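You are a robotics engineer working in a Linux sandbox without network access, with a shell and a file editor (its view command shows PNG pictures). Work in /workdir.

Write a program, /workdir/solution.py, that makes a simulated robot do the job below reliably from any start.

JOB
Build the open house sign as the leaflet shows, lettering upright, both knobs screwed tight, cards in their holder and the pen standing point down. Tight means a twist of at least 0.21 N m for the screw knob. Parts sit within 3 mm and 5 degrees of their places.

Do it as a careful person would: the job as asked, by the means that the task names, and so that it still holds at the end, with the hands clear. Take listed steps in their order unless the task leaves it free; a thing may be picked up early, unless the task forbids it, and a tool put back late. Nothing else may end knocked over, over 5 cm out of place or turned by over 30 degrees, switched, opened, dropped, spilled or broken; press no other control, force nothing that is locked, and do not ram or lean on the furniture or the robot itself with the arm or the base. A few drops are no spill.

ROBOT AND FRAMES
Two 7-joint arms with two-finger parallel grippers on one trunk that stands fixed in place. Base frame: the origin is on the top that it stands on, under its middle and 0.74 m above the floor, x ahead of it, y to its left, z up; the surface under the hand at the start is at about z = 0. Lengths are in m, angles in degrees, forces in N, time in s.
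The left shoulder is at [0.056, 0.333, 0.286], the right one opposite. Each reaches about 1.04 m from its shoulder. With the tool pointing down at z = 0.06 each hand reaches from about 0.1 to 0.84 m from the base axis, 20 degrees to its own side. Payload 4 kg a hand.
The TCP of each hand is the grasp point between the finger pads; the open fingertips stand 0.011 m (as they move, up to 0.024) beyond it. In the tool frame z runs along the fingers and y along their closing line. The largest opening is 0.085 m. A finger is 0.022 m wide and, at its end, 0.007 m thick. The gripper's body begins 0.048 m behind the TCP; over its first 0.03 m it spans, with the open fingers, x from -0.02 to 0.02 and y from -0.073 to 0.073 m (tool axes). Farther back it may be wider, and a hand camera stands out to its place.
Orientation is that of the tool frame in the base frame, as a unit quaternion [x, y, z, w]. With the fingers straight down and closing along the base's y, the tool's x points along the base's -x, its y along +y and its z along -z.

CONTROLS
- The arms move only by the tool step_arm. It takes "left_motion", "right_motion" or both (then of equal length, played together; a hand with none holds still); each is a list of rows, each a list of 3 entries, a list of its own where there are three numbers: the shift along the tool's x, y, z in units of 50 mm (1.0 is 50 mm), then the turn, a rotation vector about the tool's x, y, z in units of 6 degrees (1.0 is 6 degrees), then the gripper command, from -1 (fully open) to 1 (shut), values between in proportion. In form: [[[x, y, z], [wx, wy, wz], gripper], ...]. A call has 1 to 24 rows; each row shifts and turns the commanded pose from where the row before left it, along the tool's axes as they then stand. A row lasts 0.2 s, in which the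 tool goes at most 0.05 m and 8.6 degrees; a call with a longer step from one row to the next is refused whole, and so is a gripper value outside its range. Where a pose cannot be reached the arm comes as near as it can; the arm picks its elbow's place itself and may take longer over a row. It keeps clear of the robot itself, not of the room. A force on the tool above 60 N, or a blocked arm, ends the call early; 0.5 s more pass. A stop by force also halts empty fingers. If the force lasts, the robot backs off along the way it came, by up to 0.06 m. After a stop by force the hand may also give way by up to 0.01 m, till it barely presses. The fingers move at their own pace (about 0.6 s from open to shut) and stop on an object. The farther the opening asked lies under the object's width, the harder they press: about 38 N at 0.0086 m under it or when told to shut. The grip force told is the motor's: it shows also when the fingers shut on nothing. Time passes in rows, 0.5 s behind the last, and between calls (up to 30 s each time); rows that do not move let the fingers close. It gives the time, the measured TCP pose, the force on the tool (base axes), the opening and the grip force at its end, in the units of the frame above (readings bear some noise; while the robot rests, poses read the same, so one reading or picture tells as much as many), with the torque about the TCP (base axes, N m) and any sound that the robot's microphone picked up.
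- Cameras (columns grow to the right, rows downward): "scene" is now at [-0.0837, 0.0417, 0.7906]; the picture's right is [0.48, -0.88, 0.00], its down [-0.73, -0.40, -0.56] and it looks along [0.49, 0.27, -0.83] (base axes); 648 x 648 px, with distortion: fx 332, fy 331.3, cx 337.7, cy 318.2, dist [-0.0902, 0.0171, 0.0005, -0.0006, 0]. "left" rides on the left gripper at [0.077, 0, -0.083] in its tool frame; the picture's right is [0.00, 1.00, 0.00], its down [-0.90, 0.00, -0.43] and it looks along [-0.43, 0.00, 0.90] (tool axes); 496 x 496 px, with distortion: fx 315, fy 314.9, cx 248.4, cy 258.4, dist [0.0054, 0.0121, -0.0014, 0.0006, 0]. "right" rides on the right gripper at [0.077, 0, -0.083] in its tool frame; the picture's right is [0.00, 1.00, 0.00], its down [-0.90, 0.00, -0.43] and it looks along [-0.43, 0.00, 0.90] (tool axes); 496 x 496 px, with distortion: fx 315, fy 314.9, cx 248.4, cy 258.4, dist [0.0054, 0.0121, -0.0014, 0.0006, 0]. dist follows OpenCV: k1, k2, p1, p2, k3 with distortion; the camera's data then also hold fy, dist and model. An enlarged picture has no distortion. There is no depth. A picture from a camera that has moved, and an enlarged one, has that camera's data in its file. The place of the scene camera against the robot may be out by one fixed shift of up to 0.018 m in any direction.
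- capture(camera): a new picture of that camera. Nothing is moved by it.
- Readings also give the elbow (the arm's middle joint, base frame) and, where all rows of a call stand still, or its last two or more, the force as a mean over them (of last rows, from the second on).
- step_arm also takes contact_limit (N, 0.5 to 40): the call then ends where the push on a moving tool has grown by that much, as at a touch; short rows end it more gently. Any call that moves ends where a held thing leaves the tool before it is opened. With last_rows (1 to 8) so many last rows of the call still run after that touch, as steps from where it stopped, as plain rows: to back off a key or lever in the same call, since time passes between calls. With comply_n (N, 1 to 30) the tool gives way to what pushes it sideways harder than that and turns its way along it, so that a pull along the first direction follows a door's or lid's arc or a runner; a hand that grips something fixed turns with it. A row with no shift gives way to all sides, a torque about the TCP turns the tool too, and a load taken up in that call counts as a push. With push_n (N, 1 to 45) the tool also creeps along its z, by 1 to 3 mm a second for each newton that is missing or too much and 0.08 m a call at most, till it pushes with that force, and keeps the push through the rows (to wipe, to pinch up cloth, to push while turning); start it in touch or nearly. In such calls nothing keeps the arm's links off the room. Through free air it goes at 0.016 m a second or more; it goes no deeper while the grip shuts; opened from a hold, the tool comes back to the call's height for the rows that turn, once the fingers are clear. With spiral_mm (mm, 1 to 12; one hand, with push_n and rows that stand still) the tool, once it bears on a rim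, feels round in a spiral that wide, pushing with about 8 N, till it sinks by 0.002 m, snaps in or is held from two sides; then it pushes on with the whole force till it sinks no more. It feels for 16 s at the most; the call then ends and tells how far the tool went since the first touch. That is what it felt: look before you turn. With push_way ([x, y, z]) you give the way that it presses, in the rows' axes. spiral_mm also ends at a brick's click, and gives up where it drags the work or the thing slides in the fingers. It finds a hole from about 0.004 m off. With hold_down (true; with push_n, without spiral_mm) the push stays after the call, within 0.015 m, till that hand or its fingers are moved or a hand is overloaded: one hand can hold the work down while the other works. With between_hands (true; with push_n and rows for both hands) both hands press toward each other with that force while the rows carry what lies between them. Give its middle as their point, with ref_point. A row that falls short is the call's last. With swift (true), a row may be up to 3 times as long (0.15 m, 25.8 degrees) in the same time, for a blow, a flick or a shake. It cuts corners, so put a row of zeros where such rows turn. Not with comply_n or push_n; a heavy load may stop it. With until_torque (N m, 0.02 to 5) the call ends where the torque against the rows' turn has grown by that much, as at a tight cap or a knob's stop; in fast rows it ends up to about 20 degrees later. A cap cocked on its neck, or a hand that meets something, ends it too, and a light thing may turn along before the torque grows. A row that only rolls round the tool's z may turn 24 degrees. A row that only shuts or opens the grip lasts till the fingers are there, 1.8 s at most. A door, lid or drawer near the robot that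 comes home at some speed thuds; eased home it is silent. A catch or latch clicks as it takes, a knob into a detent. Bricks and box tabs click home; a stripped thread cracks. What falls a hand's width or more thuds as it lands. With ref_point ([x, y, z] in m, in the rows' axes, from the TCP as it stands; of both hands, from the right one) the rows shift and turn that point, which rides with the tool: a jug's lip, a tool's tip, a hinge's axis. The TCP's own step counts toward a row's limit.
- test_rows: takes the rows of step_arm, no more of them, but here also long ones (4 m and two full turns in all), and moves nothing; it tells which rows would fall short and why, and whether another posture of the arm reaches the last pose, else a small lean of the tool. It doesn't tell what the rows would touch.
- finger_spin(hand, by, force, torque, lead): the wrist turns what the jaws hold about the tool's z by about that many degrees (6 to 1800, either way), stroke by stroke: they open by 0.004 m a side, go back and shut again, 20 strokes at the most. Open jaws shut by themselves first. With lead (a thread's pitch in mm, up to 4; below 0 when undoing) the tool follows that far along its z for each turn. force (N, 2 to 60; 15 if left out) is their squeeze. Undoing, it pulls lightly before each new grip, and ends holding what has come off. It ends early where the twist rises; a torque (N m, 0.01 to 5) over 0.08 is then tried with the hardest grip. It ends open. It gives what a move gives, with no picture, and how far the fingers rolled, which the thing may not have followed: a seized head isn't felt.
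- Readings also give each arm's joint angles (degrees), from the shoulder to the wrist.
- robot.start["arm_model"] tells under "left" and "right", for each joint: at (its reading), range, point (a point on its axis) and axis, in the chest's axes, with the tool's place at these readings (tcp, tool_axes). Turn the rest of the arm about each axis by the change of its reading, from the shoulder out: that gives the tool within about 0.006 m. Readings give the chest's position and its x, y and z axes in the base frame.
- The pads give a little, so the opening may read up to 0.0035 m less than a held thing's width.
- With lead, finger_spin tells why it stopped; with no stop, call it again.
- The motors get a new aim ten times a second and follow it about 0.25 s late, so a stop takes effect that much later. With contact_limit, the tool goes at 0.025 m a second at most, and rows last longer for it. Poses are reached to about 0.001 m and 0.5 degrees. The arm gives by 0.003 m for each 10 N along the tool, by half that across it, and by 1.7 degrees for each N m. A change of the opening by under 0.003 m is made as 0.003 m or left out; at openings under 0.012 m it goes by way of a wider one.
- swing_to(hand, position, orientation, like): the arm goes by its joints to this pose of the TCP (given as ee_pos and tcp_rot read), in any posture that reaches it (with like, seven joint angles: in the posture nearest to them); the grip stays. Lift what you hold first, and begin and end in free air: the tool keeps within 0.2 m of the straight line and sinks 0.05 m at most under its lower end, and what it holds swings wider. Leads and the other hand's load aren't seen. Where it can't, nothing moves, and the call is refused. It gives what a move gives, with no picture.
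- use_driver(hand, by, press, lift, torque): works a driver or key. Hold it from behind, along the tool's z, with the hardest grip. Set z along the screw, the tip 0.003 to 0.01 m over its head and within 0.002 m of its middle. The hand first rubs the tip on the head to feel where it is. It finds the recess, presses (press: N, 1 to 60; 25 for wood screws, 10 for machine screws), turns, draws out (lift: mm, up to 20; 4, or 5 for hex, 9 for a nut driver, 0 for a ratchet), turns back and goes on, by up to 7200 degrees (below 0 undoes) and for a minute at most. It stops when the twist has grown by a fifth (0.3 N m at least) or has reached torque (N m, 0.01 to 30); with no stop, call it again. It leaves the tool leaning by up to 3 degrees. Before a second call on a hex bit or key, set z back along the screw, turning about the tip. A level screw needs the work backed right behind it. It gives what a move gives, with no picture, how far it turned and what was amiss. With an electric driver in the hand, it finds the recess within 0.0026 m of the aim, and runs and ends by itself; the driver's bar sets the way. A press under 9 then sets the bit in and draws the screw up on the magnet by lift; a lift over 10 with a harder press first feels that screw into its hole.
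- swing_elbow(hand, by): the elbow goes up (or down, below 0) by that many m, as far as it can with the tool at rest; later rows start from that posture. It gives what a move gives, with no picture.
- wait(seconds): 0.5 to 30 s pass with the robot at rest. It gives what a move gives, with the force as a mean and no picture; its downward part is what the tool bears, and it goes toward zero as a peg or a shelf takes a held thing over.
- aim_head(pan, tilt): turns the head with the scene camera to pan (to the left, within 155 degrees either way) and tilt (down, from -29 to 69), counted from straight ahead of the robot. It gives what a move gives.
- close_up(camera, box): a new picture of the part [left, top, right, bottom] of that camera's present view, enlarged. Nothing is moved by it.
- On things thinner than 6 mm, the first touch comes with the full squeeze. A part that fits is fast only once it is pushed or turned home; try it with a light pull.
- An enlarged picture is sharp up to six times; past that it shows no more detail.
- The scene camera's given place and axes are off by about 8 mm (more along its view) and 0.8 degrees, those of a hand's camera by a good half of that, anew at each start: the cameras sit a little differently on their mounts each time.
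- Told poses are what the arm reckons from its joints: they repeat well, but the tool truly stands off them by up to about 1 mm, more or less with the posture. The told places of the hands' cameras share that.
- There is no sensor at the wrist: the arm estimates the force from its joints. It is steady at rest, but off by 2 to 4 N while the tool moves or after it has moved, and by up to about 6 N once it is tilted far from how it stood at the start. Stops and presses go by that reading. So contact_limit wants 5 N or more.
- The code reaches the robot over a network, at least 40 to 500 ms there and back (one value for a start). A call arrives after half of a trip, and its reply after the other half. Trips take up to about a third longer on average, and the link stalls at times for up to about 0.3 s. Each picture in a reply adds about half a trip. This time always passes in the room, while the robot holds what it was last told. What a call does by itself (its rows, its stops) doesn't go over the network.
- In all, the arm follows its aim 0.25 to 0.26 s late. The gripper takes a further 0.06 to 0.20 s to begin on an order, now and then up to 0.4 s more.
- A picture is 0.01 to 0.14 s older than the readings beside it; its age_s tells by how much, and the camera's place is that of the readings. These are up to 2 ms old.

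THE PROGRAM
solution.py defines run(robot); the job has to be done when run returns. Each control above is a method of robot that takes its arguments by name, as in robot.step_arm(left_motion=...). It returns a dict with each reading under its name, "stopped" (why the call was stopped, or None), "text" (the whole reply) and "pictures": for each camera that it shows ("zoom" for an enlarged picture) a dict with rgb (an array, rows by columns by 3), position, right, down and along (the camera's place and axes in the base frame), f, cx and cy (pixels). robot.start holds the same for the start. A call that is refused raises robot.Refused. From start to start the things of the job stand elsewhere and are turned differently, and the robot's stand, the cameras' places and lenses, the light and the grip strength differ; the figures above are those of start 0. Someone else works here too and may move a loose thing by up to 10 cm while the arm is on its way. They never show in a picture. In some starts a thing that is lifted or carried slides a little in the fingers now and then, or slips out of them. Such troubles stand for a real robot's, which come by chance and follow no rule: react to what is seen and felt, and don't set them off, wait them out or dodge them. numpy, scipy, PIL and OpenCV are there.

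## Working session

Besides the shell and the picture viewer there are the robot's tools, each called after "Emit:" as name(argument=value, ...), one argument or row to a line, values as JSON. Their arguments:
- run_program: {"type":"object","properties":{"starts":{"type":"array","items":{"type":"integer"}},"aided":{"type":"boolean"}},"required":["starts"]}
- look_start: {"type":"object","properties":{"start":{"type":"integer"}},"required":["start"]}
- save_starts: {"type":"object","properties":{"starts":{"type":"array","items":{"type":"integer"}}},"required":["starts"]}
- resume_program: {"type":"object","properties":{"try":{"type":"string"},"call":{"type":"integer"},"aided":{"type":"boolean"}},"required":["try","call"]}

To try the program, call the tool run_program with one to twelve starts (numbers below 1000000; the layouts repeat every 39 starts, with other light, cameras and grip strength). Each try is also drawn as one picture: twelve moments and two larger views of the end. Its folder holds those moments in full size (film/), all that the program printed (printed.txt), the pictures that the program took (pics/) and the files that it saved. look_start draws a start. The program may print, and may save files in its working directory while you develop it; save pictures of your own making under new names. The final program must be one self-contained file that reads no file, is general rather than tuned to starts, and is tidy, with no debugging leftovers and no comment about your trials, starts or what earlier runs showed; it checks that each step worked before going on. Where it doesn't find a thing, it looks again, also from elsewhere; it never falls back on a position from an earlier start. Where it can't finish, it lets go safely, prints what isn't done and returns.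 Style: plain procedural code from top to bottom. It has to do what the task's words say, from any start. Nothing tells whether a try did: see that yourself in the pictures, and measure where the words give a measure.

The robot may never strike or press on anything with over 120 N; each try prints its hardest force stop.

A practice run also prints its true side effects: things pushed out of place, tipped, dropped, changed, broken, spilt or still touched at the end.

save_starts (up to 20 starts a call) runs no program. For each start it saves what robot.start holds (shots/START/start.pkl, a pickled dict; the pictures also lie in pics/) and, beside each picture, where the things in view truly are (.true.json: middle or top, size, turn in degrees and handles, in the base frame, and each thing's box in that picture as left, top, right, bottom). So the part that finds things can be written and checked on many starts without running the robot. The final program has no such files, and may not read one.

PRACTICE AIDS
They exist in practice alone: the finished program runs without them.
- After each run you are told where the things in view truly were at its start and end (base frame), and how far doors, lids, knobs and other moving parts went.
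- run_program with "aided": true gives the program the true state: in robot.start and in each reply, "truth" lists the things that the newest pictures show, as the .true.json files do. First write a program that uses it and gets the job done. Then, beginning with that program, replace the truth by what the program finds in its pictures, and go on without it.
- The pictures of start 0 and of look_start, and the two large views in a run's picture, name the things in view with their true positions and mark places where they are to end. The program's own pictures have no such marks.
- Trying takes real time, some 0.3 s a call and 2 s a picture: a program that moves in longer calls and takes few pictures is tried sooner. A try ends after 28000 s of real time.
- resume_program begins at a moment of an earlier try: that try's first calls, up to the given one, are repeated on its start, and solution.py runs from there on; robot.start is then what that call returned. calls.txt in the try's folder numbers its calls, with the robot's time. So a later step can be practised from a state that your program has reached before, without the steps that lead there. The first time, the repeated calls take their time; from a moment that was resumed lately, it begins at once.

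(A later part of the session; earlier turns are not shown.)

```bash
cd /workdir && ./lq 034_start286 315 412; echo; ./lq 034_start302 335 402
```

```text
315 546.2    fit blue strip pic 311 n 21 sh 0.87 p 0.90 (0.2599 0.5949 0.0230 y90.0 t0.0) err[-0.1 -0.1  0. ] T[y-90 t0] 
315 546.2 plan blue strip cost 4.1 tool (0.260 0.595 0.049 lean 0 cam 90) grasp [ 0.  0. 41.] w6  to [0.33, 0.34, 0.15] t0 0.0s
318 554.0    fit blue strip pic 318 n 1 sh 0.92 p 0.94 (0.2597 0.5955 0.0230 y90.0 t0.0) err[-0.3  0.5  0. ] T[y-90 t0] 
318 554.0 plan blue strip cost -0.4 tool (0.260 0.596 0.049 lean 0 cam 90) grasp [ 0.  0. 41.] w6  to [0.33, 0.34, 0.15] t0 0.1s
322 559.4 grip 0.000 -> 0.0059 25.3
323 559.4    stop: step_arm stopped in row 3 (left hand): the held thing left the tool; the commanded pose is now the measured one F [0.6, -0.4, 1.1] w 0.0
324 562.0 TROUBLE in move : the arm was stopped: stopped in row 3 (left hand): the held thing left the tool; the commanded pose is now the measured one
326 563.9 PRINT the arm was stopped: stopped in row 3 (left hand): the held thing left the tool; the commanded pose is now the measured one; trying again
335 573.6    fit blue strip pic 331 n 22 sh 0.79 p 0.85 (0.2800 0.5959 0.0172 y0.2 t118.2) err[-0.   0.9  1.2] T[y-90 t115] 
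335 573.6 NOT IN PLACE blue strip [ -63.2  255.6 -125.7    0.1  118.2    0.4]
335 573.6 TROUBLE in plan_move : there is no way to grip the blue strip
335 573.6 push blue strip (0.287 0.497 0.037 lean 20 cam 94) [-2.04 28.93  0.  ] 3.1s
347 613.0    fit blue strip pic 343 n 22 sh 0.59 p 0.80 (0.2854 0.6236 0.0176 y-0.3 t115.1) err[-0.6  0.6  6.6] T[y-90 t90] 
347 613.0 NOT IN PLACE blue strip [ -59.7  283.7 -139.     0.2   90.    -0.2]
347 613.0 plan blue strip cost 49.2 tool (0.286 0.707 0.036 lean 0 cam 90) grasp [-24.7  83.   15. ] w30  to [0.296, 0.765, 0.003] t90 2.4s
350 630.1    fit blue strip pic 350 n 1 sh 0.83 p 0.80 (0.2856 0.6236 0.0110 y-0.3 t90.0) err[-0.4  0.6  0. ] T[y-90 t90] 
350 630.1 TROUBLE in plan_move : there is no way to grip the blue strip
350 630.1 push blue strip (0.285 0.520 0.034 lean 0 cam -0) [ 0.48 84.    0.  ] 2.9s
362 654.3    fit blue strip pic 358 n 22 sh 0.67 p 0.81 (0.2867 0.7045 0.0150 y-1.7 t106.6) err[-0.3  0.5  4. ] T[y-90 t90] 
362 654.3 NOT IN PLACE blue strip [ -58.   363.8 -140.4   -3.7   88.2   -4. ]
362 654.3 plan blue strip cost 35.7 tool (0.286 0.719 0.034 lean 5 cam 90) grasp [-24.7  13.   15. ] w30  to [0.278, 0.778, 0.003] t90 2.2s
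365 669.2    fit blue strip pic 365 n 1 sh 0.95 p 0.67 (0.2866 0.7043 0.0101 y-0.2 t88.3) err[-0.4  0.3 -0.9] T[y-90 t90] 
365 669.2 plan blue strip cost 31.5 tool (0.286 0.719 0.034 lean 5 cam 90) grasp [-24.7  13.   15. ] w30  to [0.278, 0.778, 0.003] t90 0.0s
369 675.2 grip 0.000 -> 0.0000 19.9
370 676.9 grip 0.043 -> 0.0437 0.1
370 676.9 TROUBLE in take : the blue strip is not rightly between the fingers
372 680.3 PRINT the blue strip is not rightly between the fingers; trying again
380 688.5    fit blue strip pic 376 n 22 sh 0.80 p 0.73 (0.2933 0.7035 0.0101 y-4.0 t88.8) err[-0.7  0.5 -0.9] T[y-94 t90] 
380 688.5 NOT IN PLACE blue strip [ -51.8  364.3 -140.2   -0.7   88.9   -6.9]
380 688.5 plan blue strip cost 38.6 tool (0.295 0.740 0.032 lean 5 cam -94) grasp [-24.7  35.   15. ] w30  to [0.296, 0.735, 0.003] t90 2.1s
384 707.9    fit blue strip pic 384 n 1 sh 0.94 p 0.74 (0.2941 0.7034 0.0101 y-3.9 t88.8) err[ 0.1  0.4 -0.9] T[y-94 t90] 
384 707.9 plan blue strip cost 33.9 tool (0.296 0.740 0.032 lean 5 cam -94) grasp [-24.7  35.   15. ] w30  to [0.296, 0.735, 0.003] t90 0.0s
388 713.7 grip 0.000 -> 0.0000 16.8
389 715.3 grip 0.043 -> 0.0429 0.0
389 715.3 TROUBLE in take : the blue strip is not rightly between the fingers
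391 718.7 PRINT the blue strip is not rightly between the fingers; trying again
401 733.9    fit blue strip pic 396 n 22 sh 0.65 p 0.81 (0.3007 0.7038 0.0141 y-11.5 t103.1) err[-1.3  0.8  3.1] T[y-100 t89] 
401 733.9 NOT IN PLACE blue strip [ -43.7  365.8 -141.     4.    86.6  -11.9]
401 733.9 plan blue strip cost 39.9 tool (0.306 0.740 0.032 lean 6 cam 80) grasp [-24.7  35.   15. ] w30  to [0.278, 0.778, 0.003] t90 2.0s
404 747.5    fit blue strip pic 404 n 1 sh 0.89 p 0.74 (0.3013 0.7030 0.0099 y-10.1 t86.5) err[-0.7  0.  -1.1] T[y-100 t89] 
404 747.5 plan blue strip cost 35.8 tool (0.306 0.740 0.032 lean 6 cam 80) grasp [-24.7  35.   15. ] w30  to [0.278, 0.778, 0.003] t90 0.0s
408 753.0 grip 0.000 -> 0.0000 21.5
409 754.7 grip 0.043 -> 0.0433 0.1
409 754.7 TROUBLE in take : the blue strip is not rightly between the fingers
411 757.9 PRINT the blue strip is not rightly between the fingers; trying again
412 758.8 TROUBLE in move : the arm fell short of its aim

337 706.9 grip 0.000 -> 0.0059 30.4
338 706.9    stop: step_arm stopped in row 3 (left hand): the held thing left the tool; the commanded pose is now the measured one F [0.8, -0.5, -3.7] w 0.0
339 710.1 TROUBLE in move : the arm was stopped: stopped in row 3 (left hand): the held thing left the tool; the commanded pose is now the measured one
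341 712.9 PRINT the arm was stopped: stopped in row 3 (left hand): the held thing left the tool; the commanded pose is now the measured one; trying again
349 723.3    fit blue strip pic 345 n 22 sh 0.81 p 0.89 (0.2408 0.5935 0.0175 y-179.9 t117.7) err[ 0.8 -1.5  0.5] T[y-90 t115] 
349 723.3 NOT IN PLACE blue strip [ -76.3  254.7 -125.6    0.  -117.7    0.1]
349 723.3 TROUBLE in plan_move : there is no way to grip the blue strip
349 723.3 push blue strip (0.234 0.495 0.037 lean 20 cam 86) [ 2.   28.93  0.  ] 3.2s
361 764.2    fit blue strip pic 357 n 22 sh 0.78 p 0.85 (0.2378 0.6210 0.0159 y180.0 t114.5) err[-0.2 -1.  -0.1] T[y-90 t112] 
361 764.2 NOT IN PLACE blue strip [ -78.8  282.1 -127.9    0.2 -114.5   -0.2]
361 764.2 TROUBLE in plan_move : there is no way to grip the blue strip
361 764.2 push blue strip (0.231 0.522 0.037 lean 20 cam 86) [ 3.71 53.87  0.  ] 2.7s
373 801.4    fit blue strip pic 369 n 22 sh 0.50 p 0.83 (0.2350 0.6725 0.0170 y-179.7 t116.0) err[-0.  -1.5  6. ] T[y-90 t90] 
373 801.4 NOT IN PLACE blue strip [ -79.9  333.4 -139.    -0.1  -90.    -0.1]
373 801.4 plan blue strip cost 38.1 tool (0.236 0.731 0.036 lean 0 cam 90) grasp [24.7 59.  15. ] w30  to [0.226, 0.734, 0.003] t90 2.0s
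376 817.4    fit blue strip pic 376 n 1 sh 0.84 p 0.73 (0.2359 0.6726 0.0110 y179.9 t90.0) err[ 0.9 -1.4  0. ] T[y-90 t90] 
376 817.4 plan blue strip cost 33.7 tool (0.236 0.732 0.036 lean 0 cam 90) grasp [24.7 59.  15. ] w30  to [0.226, 0.734, 0.003] t90 0.0s
380 825.0 grip 0.000 -> 0.0000 20.7
381 826.6 grip 0.043 -> 0.0425 0.0
381 826.6 TROUBLE in take : the blue strip is not rightly between the fingers
383 830.8 PRINT the blue strip is not rightly between the fingers; trying again
391 840.9    fit blue strip pic 387 n 22 sh 0.51 p 0.78 (0.2343 0.6728 0.0149 y-179.0 t94.8) err[ 0.3 -1.2  3.9] T[y-89 t90] 
391 840.9 NOT IN PLACE blue strip [ -80.9  334.  -139.     0.6  -90.     0.6]
391 840.9 plan blue strip cost 40.7 tool (0.234 0.732 0.036 lean 0 cam -89) grasp [24.7 59.  15. ] w30  to [0.226, 0.764, 0.003] t90 2.0s
395 865.4    fit blue strip pic 395 n 1 sh 0.92 p 0.77 (0.2343 0.6725 0.0110 y-179.1 t90.0) err[ 0.3 -1.5  0. ] T[y-89 t90] 
395 865.4 plan blue strip cost 36.1 tool (0.233 0.732 0.036 lean 0 cam -89) grasp [24.7 59.  15. ] w30  to [0.226, 0.764, 0.003] t90 0.0s
399 873.0 grip 0.000 -> 0.0000 21.4
400 874.6 grip 0.043 -> 0.0425 0.0
400 874.6 TROUBLE in take : the blue strip is not rightly between the fingers
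402 878.8 PRINT the blue strip is not rightly between the fingers; trying again
```

```bash
cd /workdir && cat src/i_job.py
```

```text
# ---------------------------------------------------------------- looking closely

LOOSE = ('first knob', 'second knob', 'holder', 'cards')


def camera_over(spot, height, yaw):
    """The tool's pose with the camera looking straight down at a spot."""
    return frame([*spot[:2], height]) @ turn(Z, yaw) @ DOWN @ turn(Z, 90) @ inv(MOUNT)


def view_of(target, distance, yaw, slant=0):
    """An easy, clear pose of the tool from which the camera looks at a point, turned and slanted about as asked."""
    options = grid(steps(-180, 165, 15), steps(-40, 40, 10))
    overhead = camera_over(target + 0.12 * distance * X, target[2] + distance, 0)
    tools = np.array([about(target, turn(Z, a) @ turn(Y, b)) @ overhead for a, b in options])
    costs = strain(tools) + (wrap(options[:, 0] - yaw) / 30) ** 2 + ((options[:, 1] - slant) / 15) ** 2
    costs += 20 * hidden(target + 0.015 * Z, (tools @ MOUNT)[:, :3, 3], obstacles())
    costs[clearance(tools, carried_balls(), obstacles()) < 0.025] = np.inf
    if costs.min() == np.inf:
        raise Trouble('there is no place to look from')
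    return tools[np.argmin(costs)]


def look_from(tool, points=None):
    travel(tool)
    settle()
    return look('left', points)


def look_around(round_number):
    """Pictures of the whole work area in front of the left arm; each round from other places."""
    turn_by, radius = [(0, 0.36), (20, 0.3), (-20, 0.42)][round_number % 3]
    views = []
    for bearing, yaw in ((-50, 90), (3, 180), (50, -90)):
        spot = SHOULDER + apply(turn(Z, bearing + turn_by), (radius + 0.04 * (bearing != 3)) * X)
        views.append(look_from(camera_over(spot, 0.55, yaw + turn_by)))
    return views


def calibrate_hand_camera():
    """Finds the mat, the base and the camera's true place on the hand. Gives the pictures of the whole work area."""
    for round_number in range(3):
        lenses['left'] = dict(error=np.eye(4), doubt=0.005, tint=None)
        things['mat']['pose'] = things['base']['pose'] = None
        views = look_around(round_number)
        if not spot('mat', views, SHOULDER + 0.3 * X, 0.3):
            continue
        lenses['left']['tint'] = mat_tint(views)
        by_tint = [dict(view, image=view['tint'][..., :2].copy(), faint=0.1) for view in views]
        calibrate('left', by_tint, ['mat'], 0.007, 0.03, 0.007)
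        if (spot('base', views, things['mat']['pose'][:3, 3], 0.35)
                and calibrate('left', views, ['mat', 'base'], 0.003, 0.005, 0.003) > 0.6):
            return views
    raise Trouble('the mat and the base were not found')


def calibrate_head_camera():
    """Finds the head camera's true place from the mat and the base, with the arm out of its way.

    Gives its picture of the whole work area, and closer ones of the mat's thirds."""
    thirds = [apply(things['mat']['pose'], grid([-0.14, 0.14], [y - 0.12, y + 0.12], [0, 0.1]))
              for y in (-0.24, 0, 0.24)]
    for bearing in (90, 70, 50):
        lenses['scene'] = dict(error=np.eye(4), doubt=0.015, tint=None)
        travel(camera_over(SHOULDER + apply(turn(Z, bearing), 0.42 * X), 0.55, bearing - 140))
        settle()
        views = [look('scene', body_points('mat'), 0.12)] + [look('scene', points, 0.03) for points in thirds]
        lenses['scene']['tint'] = mat_tint(views[:1])
        calibrate_from_afar(views[2])
        if calibrate('scene', views, ['mat', 'base'], 0.015, 0.008, 0) > 0.4:
            lenses['scene']['doubt'] = 0.002
            return views
    raise Trouble('the head camera does not show the base')


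def survey():
    """Finds the mat, the base, the cameras' true places, the parts and whatever else stands about."""
    far = calibrate_hand_camera()
    whole, *thirds = calibrate_head_camera()
    for name in list(things)[2:]:
        spot(name, far + [whole], things['mat']['pose'][:3, 3], 0.5)
        note_rack(name)
    near = [look_from(view_of(things['base']['pose'][:3, 3], 0.25, yaw, slant), body_points('base'))
            for yaw, slant in ((-90, -10), (180, -30), (90, 0))]
    calibrate('left', near + far, ['base'], 0.006, 0.016, 0.003)
    either_way = lookalikes(things['base']['kind'], things['base']['pose'])
    things['base']['pose'] = best_fit('base', either_way, near, [0.003, 0.003, 0, 0, 0, 1], 0.004)['pose']
    for sigma, reach in ((0.005, 0.008), (0.002, 0.004)):
        calibrate('left', near + far, ['base'], sigma, reach, 0.003)
    calibrate('left', near + far, ['mat', 'base'], 0.002, 0.001, 0.002)
    lenses['left']['doubt'] = 0.0015
    standing = ['base'] + [name for name in things if things[name]['rack']]
    for sigma, reach in ((0.008, 0.006), (0.004, 0.002)):
        calibrate('scene', near + far + thirds, standing, sigma, reach, 0.003)
    for name in list(things)[:1:-1]:
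        if things[name]['pose'] is None or name in LOOSE:
            locate(name)
    clutter[:] = find_clutter(far)


def note_rack(name):
    """A part that stands upright and was never moved stands in its rack, if its kind has one."""
    thing = things[name]
    if thing['kind']['rack'] and not thing['moved'] and thing['pose'] is not None and thing['pose'][2, 2] > 0.9999:
        if len(thing['kind']['bare']) and thing['pose'][:3, 0] @ things['base']['pose'][:3, 0] < 0:
            thing['pose'] = thing['pose'] @ turn(Z, 180)
        thing['rack'] = placed(thing['pose'], thing['kind']['rack'])
        sunk = max(S[2, 3] + half[2] for S, half in thing['rack']) - body_points(name)[:, 2].min()
        thing['homes'] = [make_place(thing['pose'] @ stand, sunk, give=3) for stand in thing['kind']['stands']]


def look_at(name, distance, aside):
    """Goes to where the camera has a good view of a thing, as far as its place is known."""
    at = middle_of(name)
    travel(view_of(at, distance + norm(things[name]['kind']['outline'][1]), heading(at - SHOULDER) + 180 + aside, -25))


def measure(name):
    """Measures a thing from two sides, once more if it lies well off the camera's aim. Tells whether it was seen."""
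    thing = things[name]
    for _ in range(2):
        aimed, thing['sure'] = middle_of(name), False
        side = 40 * np.sign(wrap(heading(hand['aim'][:3, 0]) - heading(aimed - SHOULDER)))
        look_at(name, 0.22, side)
        settle()
        first = look('left', body_points(name), 0.04)
        look_at(name, 0.22, -side)
        if not inspect(name, [first]) or norm(middle_of(name) - aimed) < 0.03:
            break
    return thing['sure']


def locate(name):
    """Measures a thing. If it is not where it was thought to be, looks round there, then everywhere."""
    thing, shunned = things[name], []
    move([raised(hand['aim'], 0.1)], pace=0.03)
    for attempt in range(6):
        if thing['pose'] is not None:
            if measure(name):
                return
            at = middle_of(name)
            shunned = [solid(at - 0.03, at + 0.03)] * (attempt in (2, 4))
        if attempt == 0 and thing['pose'] is not None:
            look_at(name, 0.4, 0)
            spot(name, both_views(at[None], 0.25), at, 0.2)
        elif attempt < 5:
            views = look_around(attempt) + [look('scene', body_points('mat'), 0.12)]
            spot(name, views, things['mat']['pose'][:3, 3], 0.55, shunned)
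    raise NotFound('the %s was not found' % name)


def both_views(points, margin):
    settle()
    return [look(camera, points, margin) for camera in ('left', 'scene')]


def convincing(found):
    return found['share'] > 0.5 and found['share'] + found['paint'] > 0.85


def inspect(name, earlier=()):
    """Measures a thing with both cameras from where the hand is now. Tells whether it was seen."""
    thing = things[name]
    views = [*earlier, *both_views(body_points(name), 0.012 if thing['sure'] else 0.04)]
    loose = thing['moved'] or not thing['rack'] or thing['pose'][2, 2] < 0.9999
    found = judge(name, [thing['pose']], views, loose)
    if not thing['sure'] or found['share'] < 0.7 or not convincing(found):
        loose = loose or not convincing(found)
        other = judge(name, candidates(name, views, loose), views, loose)
        found = other if other['score'] > found['score'] + 0.06 * thing['sure'] else found
    if loose and 0.35 < found['share'] < 0.7:
        other = judge(name, lookalikes(thing['kind'], found['pose']), views, loose)
        found = other if other['score'] > found['score'] + 0.03 else found
    thing['sure'] = convincing(found)
    if thing['sure']:
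        thing['pose'] = found['pose']
        note_rack(name)
    return thing['sure']


def confirm(name):
    """Checks with the hand's camera that a thing is still where it was measured, and trims that place."""
    thing = things[name]
    settle()
    found = fit_thing(name, thing['pose'], [look('left', body_points(name))], [0.001, 0.001, 0, 0, 0, 1], 0.003)
    thing['sure'] = convincing(found)
    if thing['sure']:
        thing['pose'] = found['pose']
    return thing['sure']


def measure_load(hosts=()):
    """Measures how the part sits in the fingers. Gives the shift and turn by which its hosts look to be off."""
    name, within = hand['load']
    thing = things[name]
    thing['pose'] = hand['aim'] @ within
    views = both_views(np.vstack([body_points(name), body_points(name) - 0.03 * Z * bool(hosts)]), 0.015)
    check_load()
    tool, sigma = views[0]['told'] @ inv(MOUNT), [0.002, 0.0004, 0.002, 0.4, 2, 0.4]
    thing['pose'] = tool @ within
    found = fit_thing(name, thing['pose'], views, sigma, 0.003, tool, hosts)
    if found['share'] < 0.7:
        pads, pitch = tool @ frame(0.012 * Z), min(np.degrees(0.004 / thing['kind']['outline'][1].max()), 10)
        thing['pose'] = tool @ thing['gripped']
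        for slips in (grid([-0.006, 0, 0.006], [0], [0, 0.006, 0.012, 0.018], [0], [-20, -10, 0, 10, 20], [0]),
                      grid([-0.003, 0, 0.003], [0], [-0.003, 0, 0.003], [0], [-pitch, 0, pitch], [0])):
            guesses = [pads @ nudge(slip) @ inv(pads) @ thing['pose'] for slip in slips]
            thing['pose'] = best_fit(name, guesses, views, sigma, 0.004, tool)['pose']
        other = fit_thing(name, thing['pose'], views, sigma, 0.002, tool, hosts)
        found = other if other['score'] > found['score'] + 0.08 else found
    if hosts:
        slides = [found['pose'] @ frame(slide) for slide in thing['kind']['slides'] if 0 < norm(slide) < 0.013]
        slid = best_fit(name, slides, views, sigma, 0.002, tool)['pose']
        other = fit_thing(name, slid, views, sigma, 0.002, tool, hosts)
        found = other if other['score'] > found['score'] + 0.04 and other['found'] > found['found'] else found
    if found['share'] > 0.4:
        hand['load'] = name, inv(tool) @ found['pose']
    thing['pose'] = tool @ hand['load'][1]
    if found['amiss'] > 0.7:
        raise Trouble('the %s is not where it was' % ' or the '.join(hosts))
    if not hosts:
        return np.eye(4)
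    spots = np.array([things[host]['pose'][:3, 3] for host in hosts])
    lines = [each[-1] - each[0] for each in (spots, spots + found['shifts'])]
    return shifted(about(spots.mean(0), turn(Z, heading(lines[1]) - heading(lines[0]))), found['shifts'].mean(0))


# ---------------------------------------------------------------- taking and placing

TWIST, PITCH = 0.29, 1.25  # N m, mm
KNOB_GRIP = 0.033
WIDTH_DOUBT = 0.0035
FEELS = 0.0012 * np.array([0 * X, 0 * X, X, -X, Y, -Y, X + Y, -X - Y, X - Y, Y - X, 2 * X, -2 * X])


def still_held():
    return grip_width() > 0.4 * things[hand['load'][0]]['width']


def check_load():
    if not still_held():
        raise Trouble('the %s has slipped out of the fingers' % hand['load'][0])


def hover_over(name, tool, width):
    """The tool's pose raised until the fingers are well above a part."""
    lowest = apply(tool, balls_at(width)[:, :3])[:, 2].min()
    return shifted(tool, Z * (body_points(name)[:, 2].max() + 0.028 - lowest))


def approach(name, goals):
    """Goes over a part and measures it from there. Gives the plan for gripping it."""
    onward, seen = goal_costs(name, goals), False
    for attempt in range(6):
        plan = plan_move(name, goals, onward)
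        clear = backed_off(plan['tool'], plan['start']['way'][-1])
        hover = backed_off(clear, max(hover_over(name, clear, plan['width'])[2, 3] - clear[2, 3], 0) * Z)
        off = offset(inv(hand['aim']) @ hover)
        hand['opening'] = plan['opening']
        if seen and norm(off[:3]) < 0.025 and norm(off[3:]) < 16:
            move([hover])
            return plan
        travel(hover)
        before = middle_of(name)
        change = norm(middle_of(name) - before) if confirm(name) or inspect(name) else np.inf
        if change < 0.0015 and attempt > 1:
            return plan
        seen = change < 0.005 + 0.002 * attempt
        if not seen:
            locate(name)
    raise Trouble('the %s could not be measured' % name)


def take(name, goals):
    """Grips a part and lifts it. Gives the place where it is to go."""
    thing, plan = things[name], approach(name, goals)
    way = [backed_off(plan['tool'], shift) for shift in plan['start']['way']]
    hand['way out'] = way[1:]
    move(way[:0:-1])
    follow(way[:1], contact_limit=10)
    if norm(hand['aim'][:3, 3] - plan['tool'][:3, 3]) > 0.002:
        raise Trouble('the fingers met something on the way to the ' + name)
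    thing.update(width=plan['width'], moved=True, gripped=inv(plan['tool']) @ plan['start']['pose'])
    if not -WIDTH_DOUBT < set_opening(0) - plan['width'] < WIDTH_DOUBT + 0.008 * plan['askew']:
        set_opening(plan['opening'])
        raise Trouble('the %s is not rightly between the fingers' % name)
    hand['load'] = name, thing['gripped']
    move(way[1:], pace=0.015)
    hand['way out'] = []
    return plan['place']


def push_clear(name, goals):
    """Pushes a part that the fingers cannot get round to where it has more room."""
    thing, (first, last, after) = things[name], plan_push(name, goals)
    hand['opening'] = 0
    travel(hover_over(name, first, 0))
    thing.update(moved=True, sure=False, pushes=thing['pushes'] + 1)
    hand['way out'] = [hand['aim']]
    move([first], contact_limit=8)
    hand['way out'] = []
    if not follow([last], contact_limit=12):
        thing['pose'] = after
    back = shifted(hand['aim'], 0.004 * unit((first - last)[:3, 3]))
    move([back, shifted(back, 0.06 * Z)], pace=0.02)


def holding_at(pose):
    return pose @ inv(hand['load'][1])


def lower_into(place, seat, feel):
    """Lines the part up just over its seat, aside by feel (in the tool's axes), and lowers it.

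    Gives how far short of the seat it stopped; the whole entry if one of its ends was held back."""
    entry, seat = place['entry'], shifted(seat, hand['aim'][:3, :3] @ feel * [1, 1, 0])
    above = holding_at(shifted(seat, (entry + 0.004) * Z))
    height = max(hand['aim'][2, 3], above[2, 3] + 0.002)
    move([raised(hand['aim'], height), raised(above, height), above], pace=0.01)
    settle()
    seat = shifted(seat, np.clip(above[:3, 3] - tool_pose()[:3, 3], -0.002, 0.002) * [1, 1, 0])
    before = hand['load'][1]
    for left in [entry - 0.036, -0.003] if entry > 0.04 else [-0.003]:
        stopped = follow([shifted(seat, left * Z) @ inv(before)], contact_limit=7)
        check_load()
        if len(place['hosts']) > 1 or place['hosts'] and norm((seat - holding_at(seat))[:2, 3]) > 0.025:
            measure_load()
            if norm(offset(inv(before) @ hand['load'][1])[3:]) > 2.5:
                return entry
        if stopped:
            break
    return (tool_pose() @ before)[2, 3] - seat[2, 3]


def start_on_thread(name, place, seat):
    """Feels the top of the stud, seeks the spot where the knob sinks below that, and gives it a first twist."""
    top = lower_into(place, seat, 0.0045 * Y)
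    if abs(top - place['entry']) > 0.004 or not any(lower_into(place, seat, feel) < top - 0.0011 for feel in FEELS):
        raise Trouble('the %s does not catch its stud' % name)
    follow([about(apply(hand['aim'], hand['load'][1][:3, 3]), turn(Z, -20)) @ hand['aim']], push_n=5)
    hand['aim'] = tool_pose()


def lower_by_touch():
    lowest = apply(hand['aim'], balls_at(grip_width())[:, :3])[:, 2].min()
    follow([shifted(hand['aim'], -lowest * Z)], contact_limit=6)


def put(name, place):
    """Carries the part to a place, lines it up and lowers it until it is seated, or has started on its thread."""
    way, entry = place['way'], place['entry']
    travel(holding_at(shifted(place['pose'], way[-1] + 0.015 * Z * (not entry))))
    hand['way out'] = [holding_at(shifted(place['pose'], shift)) for shift in way[1:]]
    if len(way) > 2:
        move(hand['way out'][:1], pace=0.015)
    for feel, share in zip(FEELS, steps(0.3, 0.45, 0.03)):
        correction, seat = measure_load(place['hosts']), leaning_place(place)
        if seat is None:
            if entry:
                raise Trouble('the %s has slid too far in the fingers' % name)
            return lower_by_touch()
        if place['axial']:
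            return start_on_thread(name, place, correction @ seat)
        if lower_into(place, correction @ seat, feel) < np.clip(share * entry, 0.0022, 0.006) or not entry:
            return
        move([raised(hand['aim'], holding_at(shifted(seat, way[1]))[2, 3])], pace=0.015)
    raise Trouble('the %s does not go in' % name)


def release():
    name, within = hand['load']
    things[name].update(pose=tool_pose() @ within, sure=True)
    set_opening(max(things[name]['width'], grip_width()) + RELEASE_PLAY)
    hand['load'] = None


def withdraw(name, way=(0 * Z,)):
    """Takes the open fingers off a part, along a place's way."""
    path = [shifted(hand['aim'], shift) for shift in way]
    top = hover_over(name, path[-1], things[name]['width'])[2, 3]
    hand['way out'] = path[1:] + [raised(path[-1], top)]
    move(hand['way out'], pace=0.02)
    hand['way out'] = []


def set_down(name):
    """Puts the held part back in its rack, or on a free spot."""
    thing = things[name]
    place = place_for_load(thing['homes']) or place_for_load(resting_places(name, thing['kind']['rests']))
    if place is None:
        raise Trouble('the %s cannot be put down as it is held' % name)
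    put(name, place)
    release()
    withdraw(name, place['way'])
    inspect(name)


def on_stud(name, goals):
    pose = things[name]['pose']
    offs = [pose[:3, 3] - goal['pose'][:3, 3] for goal in goals if goal['axial']]
    return pose[2, 2] > 0.98 and any(norm(off[:2]) < 0.004 and -0.003 < off[2] < 0.0115 for off in offs)


def screw_tight(name):
    """Grips a knob that stands on its stud from straight above, and turns it until it holds the twist twice running."""
    thing = things[name]
    head = frame(thing['pose'][:3, 3] + KNOB_GRIP * Z) @ turn(Z, heading(hand['aim'][:3, 0]))
    tools = head @ np.array(ALL_ROUND) @ DOWN
    tool = tools[np.argmin(strain(tools) + norm(tools[:, :3, 0] - hand['aim'][:3, 0]))]
    hand['opening'] = thing['width'] + PICK_PLAY
    if norm(tool[:3, 3] - hand['aim'][:3, 3]) > 0.02:
        travel(hover_over(name, tool, thing['width']))
    hand['way out'] = [hover_over(name, tool, thing['width'])]
    if follow([tool], contact_limit=10):
        raise Trouble('the fingers met something on the way to the ' + name)
    reached = False
    for _ in range(8):
        spun = hand['robot'].finger_spin(hand='left', by=90 if reached else 1800, force=15, torque=TWIST, lead=PITCH)
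        hand['readings'] = spun
        sunk, hand['aim'] = hand['aim'][2, 3] - tool_pose()[2, 3], tool_pose()
        thing['pose'][2, 3] = hand['aim'][2, 3] - KNOB_GRIP
        before, reached = reached, 'torque asked' in (spun['stopped'] or '')
        if before and reached:
            thing['tight'] = True
            return
        if spun['fingers rolled'] > 600 and sunk < 0.0008:
            break
    raise Trouble('the %s does not get tight' % name)


def in_place(name, goals):
    """Whether a part sits at one of the goals; one that is screwed on has to be tight.

    A stud centres what is screwed on it, and two posts centre what lies between them, so seeming off counts less."""
    thing, kind, pose = things[name], things[name]['kind'], things[name]['pose']
    for goal in (goal for goal in goals if not goal['cost']):
        weights = [0.5, 0.5, 1] if goal['axial'] else [1, 0.3, 1] if len(goal['hosts']) > 1 else 1
        for twin in kind['twins']:
            there = goal['pose'] @ twin
            spin = offset(inv(there) @ pose)[3:]
            turned = angle(pose[:3, 2], there[:3, 2]) if kind['twins'] is ALL_ROUND else norm(spin)
            off = apply(inv(there) @ pose, kind['middle']) - kind['middle']
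            if norm(off * weights) < 0.0028 and turned < 4.5:
                return thing['tight'] or not goal['axial']
    return False


def note_loss(name):
    """Notes where a part that has left the fingers is likely to be: in the seat that it was over, else on the mat."""
    thing = things[name]
    thing['pose'] = hand['aim'] @ hand['load'][1]
    seats = seats_near(name, [thing['pose']], X + Y)
    fall = thing['pose'][2, 3] - seats[0][2, 3] if seats else body_points(name)[:, 2].min() - MAT_TOP
    thing['pose'][2, 3] -= fall
    hand['load'], thing['lost'] = None, True


def recover(name):
    """After a trouble: notes a part that is lost or a grasp that failed, and gets the hand back out into free air."""
    settle()
    hand['aim'] = tool_pose()
    thing, grasps = things[name], things[name]['kind']['grasps']
    if hand['load'] and not still_held():
        note_loss(name)
    elif thing['grasp']:
        thing['doubts'] += 3.0 * (norm((grasps - grasps[thing['grasp']]).reshape(-1, 16)) < 0.3)
    thing.update(sure=False, grasp=[])
    way, hand['way out'] = hand['way out'], []
    if way:
        height = max(hand['aim'][2, 3], way[0][2, 3])
        follow([raised(pose, height) for pose in [hand['aim'], *way[1:]]], pace=0.015, contact_limit=15)


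def find_sign_again():
    """Looks whether the base is still where it was; if not, finds it anew, with all that is built on it."""
    before = things['base']['pose']
    look_at('base', 0.26, 0)
    views = both_views(body_points('base'), 0.06)
    if fit_thing('base', before, views, [0.0005, 0.0005, 0, 0, 0, 0.2], 0.001)['share'] > 0.55:
        return
    if not spot('base', views, before[:3, 3], 0.12) or calibrate('left', views[:1], ['base'], 0, 0.003, 0.003) < 0.55:
        things['base']['pose'] = before
    for thing in things.values():
        if thing['done']:
            thing['pose'] = things['base']['pose'] @ inv(before) @ thing['pose']


def check_placed(name):
    """Looks at a part that has just been put down; at a standing post from the side where its groove should be."""
    pose = things[name]['pose']
    if things[name]['kind']['groove'] and pose[2, 2] > 0.9:
        travel(view_of(apply(pose, 0.11 * Z), 0.22, heading(pose[:3, 1]) + 180, -30))
    inspect(name)


def advance(name, goals):
    """Takes a part one step toward its goals: out of a corner, to a rest, to a goal, or down its stud."""
    if not on_stud(name, goals):
        try:
            place = take(name, goals)
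        except NoGrip:
            if things[name]['pushes'] == 4:
                raise
            return push_clear(name, goals)
        put(name, place_for_load([place]) or place)
        release()
        if not place['axial']:
            withdraw(name, place['way'])
            return check_placed(name)
    screw_tight(name)
    withdraw(name)
    check_placed(name)


def bring(name, goals_of, done):
    """Brings a part to one of its goals, by way of rests if need be, until it is seen to be done."""
    last_trouble = None
    for _ in range(12):
        try:
            if hand['load']:
                set_down(name)
                find_sign_again()
            if not things[name]['sure']:
                locate(name)
            goals = things[name]['goals'] = goals_of(name)
            if done(name, goals):
                return
            advance(name, goals)
        except Trouble as trouble:
            recover(name)
            if type(trouble) is type(last_trouble) is not Trouble:
                raise
            print('%s; trying again' % trouble)
            last_trouble = trouble
    raise Trouble('the %s is not in its place' % name)


def give_up():
    """Puts down whatever the hand still holds: properly if it can, else straight down until it touches."""
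    name = hand['load'][0]
    try:
        set_down(name)
    except Trouble:
        recover(name)
    if hand['load']:
        lower_by_touch()
        release()


# ---------------------------------------------------------------- the job

ORDER = ['first post', 'second post', 'green strip', 'red panel', 'blue strip', 'rail',
         'first knob', 'second knob', 'holder', 'cards', 'pen']


def goals_for(name):
    """Where a part belongs, going by the parts that are already in the sign."""
    base = things['base']['pose']
    posts = ('first post', 'second post')
    if name in posts:
        seats = [base @ frame([POST_X, -POST_Y, 0]), base @ frame([POST_X, POST_Y, 0]) @ turn(Z, 180)]
        other = things[posts[name == posts[0]]]['pose']
        return [make_place(seat, 0.018, ['base'], give=2) for seat in seats if norm(seat[:3, 3] - other[:3, 3]) > 0.02]
    tops = [apply(things[post]['pose'], POST_HEIGHT * Z) for post in posts]
    if name.endswith('knob'):
        other = things['second knob' if name == 'first knob' else 'first knob']['pose']
        return [make_place(frame([*top[:2], base[2, 3] + POST_HEIGHT + 0.01]), 0.009, [post], give=2, axial=True)
                for post, top in zip(posts, tops) if norm(top - other[:3, 3]) > 0.03]
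    if name == 'pen':
        return [make_place(base @ frame(PEN_HOLE), 0.018, ['base'], give=2)]
    if name in ('holder', 'cards'):
        seat, aside = base @ frame(RECESS), -0.02 * base[:3, 0]
        if name == 'holder':
            leaning = seat @ frame([-0.0003, 0, 0.0018]) @ turn(Y, -8)
            return [make_place(pose, 0.007, ['base'], aside, cost, 3) for pose, cost in ((seat, 0), (leaning, 0.5))]
        seat = frame([*apply(things['holder']['pose'], 0.028 * Z)[:2], seat[2, 3] + 0.004], base[:3, :3])
        return [make_place(seat @ turn(Y, -lean), 0.024, ['holder'], aside, 0.2 * lean ** 2, 3) for lean in (0, 2.5, 5)]
    height = {'green strip': 0, 'red panel': 0.03, 'blue strip': 0.116, 'rail': POST_HEIGHT}[name]
    line = (tops[1] - tops[0]) * np.sign((tops[1] - tops[0]) @ base[:3, 1])
    seat = frame([*np.mean(tops, 0)[:2], base[2, 3] + height]) @ turn(Z, heading(line) - 90)
    return [make_place(seat, STUD_TOP - height, posts, give=1.2 if name == 'red panel' else 2.5)]


def stand_knobs_up():
    """Stands the knobs on their feet while there is still room to get at them from the side."""
    for name in ('first knob', 'second knob'):
        try:
            bring(name, lambda knob: resting_places(knob, UPRIGHT), lambda knob, _: things[knob]['pose'][2, 2] > 0.98)
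        except NoGrip:
            print('The %s is left lying until there is more room.' % name)


def build():
    for name in ORDER:
        if not things[name]['done']:
            bring(name, goals_for, in_place)
            things[name]['done'] = True


def run(robot):
    hand.update(robot=robot, readings=robot.start, opening=WIDEST, load=None)
    hand['aim'], hand['way out'] = tool_pose(), []
    for name, kind in make_kit().items():
        things[name] = dict(kind=kind, pose=None, rack=[], homes=[], goals=[], grasp=[], doubts=0.0, pushes=0,
                            sure=False, moved=False, lost=False, tight=False, done=False)
    try:
        park_right_arm()
        move([raised(hand['aim'], 0.42)])
        survey()
        stand_knobs_up()
        build()
    except (Trouble, robot.Refused) as trouble:
        left = [name for name in ORDER if not things[name]['done']]
        print('Stopped: %s. Not in place: %s.' % (trouble, ', '.join(left)))
    if hand['load']:
        give_up()
    follow([lifted(hand['aim'], 0.38)], contact_limit=20)
```

```bash
cd /workdir && cat src/h_plan.py
```

```text
# ---------------------------------------------------------------- choosing grasps and places

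PICK_PLAY, RELEASE_PLAY, REGRASP_COST = 0.013, 0.009, 8.0
PUSHES, PUSH_RUN = (0.025, 0.05, 0.08, 0.12, 0.16), 0.004


def make_place(pose, entry=0.0, hosts=(), aside=(0, 0, 0), cost=0.0, give=6.0, axial=False):
    """A pose for a part.

    entry: how deep it sinks into its hosts; aside: a step out from under an overhang; give: how far it may lean
    as it goes in; axial: it is to be screwed on."""
    way = [0 * Z, (entry + (0.03 if axial else 0.014)) * Z]
    if any(aside):
        way[1:] = (entry + 0.008) * Z, (entry + 0.014) * Z + aside
    return dict(pose=pose, entry=entry, hosts=hosts, way=np.array(way), cost=cost, give=give, axial=axial, go=shifted)


def backed_off(tools, shift):
    """Poses of the tool moved by a shift whose rise is slanted so that it runs along the pads."""
    along = Z - tools[..., 2, 1:2] * tools[..., :3, 1]
    tools = tools.copy()
    tools[..., :3, 3] += shift + shift[2] * (along / along[..., 2:] - Z)
    return tools


def tool_costs(tools, widths, place, play, solids):
    """What it costs to have the hand at these poses, and to come and go there; infinite where it cannot be."""
    costs = 0.7 * (1 - tools[:, 2, 2] ** 2) / tools[:, 2, 2] ** 2 + 6 * tools[:, 2, 1] ** 2
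    way = np.vstack([place['way'], place['way'][-1] + 0.1 * Z])
    for shift in way:
        costs += strain(place['go'](tools, shift)) * (1 if shift[2] == 0 else 0.3)
    gaps = np.where(costs < np.inf, 0.04, 0)
    stops = [(way[0], 0)] + [(shift, play) for a, b in zip(way, way[1:])
                             for shift in np.linspace(a, b, 1 + int(np.ceil(norm(b - a) / 0.02)), endpoint=False)]
    for shift, wider in stops:
        live = gaps > 0.001
        if live.any():
            there = place['go'](tools[live], shift)
            gaps[live] = np.minimum(gaps[live], clearance(there, balls_at(widths[live] + wider), solids))
    return np.where(gaps > 0.001, costs + (np.maximum(0.008 - gaps, 0) / 0.0025) ** 2, np.inf)


def place_costs(name, place, play, grasps, widths):
    """The cost of each grasp with the part at the place, and the tool's pose for it."""
    twins = np.array(things[name]['kind']['twins'])
    tools = place['pose'] @ twins[:, None] @ grasps
    costs = np.full(tools.shape[:2], np.inf)
    fair = tools[..., 2, 2] < (-0.96 if place['axial'] else -0.45)
    fair &= np.abs(tools[..., 2, 1]) < (0.5 if len(twins) > 2 else 0.8)
    if fair.any():
        widths = np.broadcast_to(widths, fair.shape)[fair]
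        costs[fair] = tool_costs(tools[fair], widths, place, play, obstacles(name))
        costs[fair] += norm(tools[fair][:, :3, 0] - hand['aim'][:3, 0]) * 0.4
    if place['axial']:
        costs += 50 * (1 + tools[..., 2, 2]) + 400 * norm(grasps[:, :2, 3])
    best = np.argmin(costs, 0)
    return costs.min(0) + place['cost'], tools[best, np.arange(len(grasps))]


def free_spots(name, attitude, count=6):
    """Level spots on or by the mat, away from the sign, with room for a hand and a part that is turned so."""
    half = things[name]['kind']['hull'][0][1]
    length, radius = (half.max(), norm(np.sort(half)[:2]) + 0.01) if half.max() > 0.06 else (0, norm(half))
    arms = np.outer(steps(-length, length, 0.02), attitude[:3, np.argmax(half)])
    spots = grid(steps(-0.26, 0.26, 0.01), steps(-0.46, 0.46, 0.01)) + things['mat']['pose'][:2, 3]
    within = over('mat', spots[:, None] + arms[:, :2])
    spots = spots[(within.min(1) > radius + 0.005) | (np.abs(within.max(1) + radius + 0.015) < 0.01)]
    stands = np.tile(np.eye(4), (len(spots), 1, 1))
    stands[:, :3, 3] = np.c_[spots, floor_at(spots)]
    solids = [(S, half) for S, half in obstacles(name) if S[2, 3] + half[2] > MAT_TOP + 0.001]
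    solids.append(solid([-0.065, -0.125, 0], [0.065, 0.125, 0.2], things['base']['pose']))
    balls = np.vstack([np.c_[arms + 0.015 * Z, np.full(len(arms), radius + 0.005)], [0, 0, 0.145, 0.06]])
    merit = np.minimum(clearance(stands, balls, solids, -1), 0.02) + 0.01 * (floor_at(spots) > 0)
    merit -= 0.05 * abs(norm(spots - SHOULDER[:2]) - 0.45)
    chosen = []
    while len(chosen) < count and merit.max() > -0.5:
        chosen.append(spots[np.argmax(merit)])
        merit[norm(spots - chosen[-1]) < 0.08] = -1
    return chosen


def resting_places(name, rests):
    kind, places = things[name]['kind'], []
    for rest in rests:
        for yaw in np.arange(0, 360 / len(kind['twins']) if rest[2, 2] > 0.99 else 360, 30.0):
            for at in free_spots(name, turn(Z, yaw) @ rest):
                cost = 2.0 * (over('mat', at) < 0) + 3 * norm(at - things[name]['pose'][:2, 3])
                places.append(make_place(resting(kind, rest, at[None], np.array([yaw]))[0], cost=cost))
    return places


def whence(name, goals):
    """The place from which a part is to be taken."""
    thing = things[name]
    near = min(goals, key=lambda goal: norm(goal['pose'][:3, 3] - thing['pose'][:3, 3]))
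    if near['hosts'] and norm(near['pose'][:2, 3] - thing['pose'][:2, 3]) < 0.015:
        sunk = max(near['pose'][2, 3] + near['entry'] - thing['pose'][2, 3], 0)
        aside = (near['way'][-1] - near['way'][1]) * [1, 1, 0]
        return dict(make_place(thing['pose'], sunk, aside=aside), go=backed_off)
    return dict(make_place(thing['pose'], 0.03), go=backed_off)


def goal_costs(name, goals):
    """The places to which a part may go next, the cost of each grasp for each, and room for the grasp chosen."""
    kind = things[name]['kind']
    return dict(places=list(goals), grasp=[],
                costs=[place_costs(name, goal, RELEASE_PLAY, kind['grasps'], kind['widths'])[0] for goal in goals])


def add_rests(name, onward):
    """Adds places to put the part down on its way, with what it costs to get from them to a goal."""
    kind = things[name]['kind']
    rests = things[name]['homes'] + resting_places(name, kind['rests'])
    if not rests:
        return
    at_rest = np.array([place_costs(name, rest, PICK_PLAY, kind['grasps'], kind['widths'])[0] for rest in rests])
    best = np.min(onward['costs'], 0)
    for _ in range(3):
        by_rest = at_rest + (at_rest + kind['costs'] + best).min(1, keepdims=True) + REGRASP_COST
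        best = np.minimum(best, by_rest.min(0))
    onward['places'] += rests
    onward['costs'] += list(by_rest)


def plan_move(name, goals, onward):
    """Chooses a grasp and where to put the part: at a goal, or at a rest from which the goal is in reach.

    onward keeps what has been worked out about the goals and rests from call to call. Where there is no room for
    a square grip, the part is gripped askew, and the fingers turn it as they close."""
    thing, kind = things[name], things[name]['kind']
    grasps = kind['grasps'], kind['widths']
    for skew, tip, wider, farthest in kind['skews']:
        start, openings = whence(name, goals), np.minimum(kind['widths'] + PICK_PLAY + wider, WIDEST)
        askew = turn(Z, skew) @ turn(unit(np.cross(Z, thing['pose'][:3, 2])), tip)
        start['pose'] = about(middle_of(name), askew) @ thing['pose']
        costs, tools = place_costs(name, start, PICK_PLAY + wider, *grasps)
        costs += np.where(kind['asides'] < farthest, kind['costs'] + thing['doubts'], np.inf)
        costs[clearance(tools, balls_at(openings), placed(thing['pose'], kind['cores']), -1) < 0.0015] = np.inf
        if np.min(costs + onward['costs']) > 3 * REGRASP_COST and len(onward['places']) == len(goals):
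            add_rests(name, onward)
        totals = costs + onward['costs']
        totals[:, onward['grasp']] -= 4
        place, grasp = np.unravel_index(np.argmin(totals), totals.shape)
        if totals[place, grasp] < np.inf:
            onward['grasp'] = thing['grasp'] = [grasp]
            return dict(tool=tools[grasp], width=kind['widths'][grasp], opening=openings[grasp],
                        askew=wider > 0, start=start, place=onward['places'][place], cost=totals[place, grasp])
    raise NoGrip('there is no way to grip the ' + name)


def place_for_load(places):
    """The best of the places for the part as it sits in the hand, with its pose there; None if none will do."""
    name, within = hand['load']
    width = np.array([grip_width()])
    options = [place_costs(name, place, RELEASE_PLAY, inv(within)[None], width) + (place,) for place in places]
    cost, tool, place = min(options, key=lambda option: option[0][0], default=([np.inf], None, None))
    return dict(place, pose=tool[0] @ within) if cost[0] < np.inf else None


def leaning_place(place):
    """The part's pose at the place, leaning within its give if the hand needs that; None if that is not enough."""
    name, within = hand['load']
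    width = np.array([grip_width()] * 5)
    leans = np.array([0, 0.5, -0.5, 1, -1]) * place['give']
    poses = np.array([about(place['pose'][:3, 3], turn(hand['aim'][:3, 1], lean)) @ place['pose'] for lean in leans])
    costs = tool_costs(poses @ inv(within), width, place, RELEASE_PLAY, obstacles(name))
    costs += 8 * (leans / place['give']) ** 2
    return poses[np.argmin(costs)] if costs.min() < np.inf else None


def settled(name, pose):
    """How a part would lie after being pushed to a pose."""
    kind = things[name]['kind']
    up = max(np.vstack([pose[:3, :3].T, -pose[:3, :3].T]), key=lambda axis: axis[2])
    if not kind['lumps']:
        pose = about(apply(pose, kind['middle']), turn(unit(np.cross(up, Z)), angle(up, Z))) @ pose
    level = resting(kind, frame(R=pose[:3, :3]), apply(pose, kind['middle'])[None, :2], np.zeros(1))[0]
    prop = None if kind['lumps'] else propped(name, level, 0.005)
    return level if prop is None else prop


def pushing_way(name, way, far):
    """The tool's first and last pose as the shut fingers push a part by its rear; None if there is no room for that."""
    thing, fingers = things[name], balls_at(0)
    middle, body = middle_of(name), placed(thing['pose'], thing['kind']['cores'])
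    line = middle[:2] - np.outer(steps(0, 0.13, 0.001), way[:2])
    tops = heights(line, body)
    rear = np.flatnonzero(tops).max()
    top, floors = tops[:rear + 1][-4:].max(), floor_at(line[rear] + np.outer(steps(-0.03, far, 0.005), way[:2]))
    floor = floors[floors < top].max(initial=0)
    tools = []
    for z in (floor + 0.002, max(top - 0.007, floor + 0.002)):
        for lean, yaw in grid([0, 20, -20, 35, -35], [0, 90, 180, 270]):
            attitude = turn(Z, heading(way)) @ turn(Y, lean) @ turn(Z, yaw) @ DOWN
            tips = apply(attitude, fingers[fingers[:, 3] == 0, :3])
            front = tips[np.argmax(tips @ way)]
            if z + front[2] - tips[:, 2].min() < top - 0.0025:
                at_rear = np.r_[line[rear], z - tips[:, 2].min()]
                tools.append(shifted(attitude, at_rear - (front @ way + PUSH_RUN) * way))
    if not tools:
        return None
    tools, shut, stroke = np.array(tools), np.zeros(len(tools)), (far + PUSH_RUN) * way
    costs = tool_costs(tools, shut, make_place(np.eye(4)), 0, obstacles(name) + body)
    costs += tool_costs(tools, shut, dict(make_place(np.eye(4)), way=np.array([0 * Z, stroke])), 0, obstacles(name))
    return (tools[np.argmin(costs)], shifted(tools[np.argmin(costs)], stroke)) if costs.min() < np.inf else None


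def plan_push(name, goals):
    """Chooses a push after which a lying part can be gripped; failing that, one that takes it toward a free spot.

    Gives the tool's first and last pose, and the part's pose afterwards."""
    thing, kind, solids, onward = things[name], things[name]['kind'], obstacles(name), goal_costs(name, goals)
    add_rests(name, onward)
    box, half = placed(thing['pose'], [kind['outline']])[0]
    skin = apply(box, skeleton([(np.eye(4), half)], 0.006)) + 0.003 * Z
    spots = np.array([*free_spots(name, thing['pose'], 12), things['mat']['pose'][:2, 3] + [0, 0.46]])
    veers, options = [0, 4, -4, 8, -8], []
    for side, far in grid(range(0, 360, 30 if kind['lumps'] else 90), PUSHES if np.ptp(skin[:, 2]) < 0.07 else []):
        for veer in veers:
            turned = about(box[:3, 3], turn(Z, veer))
            way = apply(turn(Z, heading(box[:3, np.argmax(half)]) + side + veer), X)
            swept = apply(turned, skin) + np.outer(steps(0, far, 0.005), way)[:, None]
            caught = any(buried(swept, [each]).mean(1).max() > buried(skin, [each]).mean() + 0.01 for each in solids)
            ends = not caught and pushing_way(name, way, far)
            if ends:
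                start = dict(make_place(settled(name, shifted(turned @ thing['pose'], far * way)), 0.03), go=backed_off)
                picks = place_costs(name, start, PICK_PLAY + 0.01, kind['grasps'], kind['widths'])[0] + kind['costs']
                remote = norm(spots - (box[:3, 3] + far * way)[:2]).min()
                options.append((min(np.min(picks + onward['costs']) + 60 * far, 200 + remote), *ends, start['pose']))
                break
    if not options:
        raise NoGrip('there is no way to grip the ' + name)
    return min(options, key=lambda option: option[0])[1:]
```

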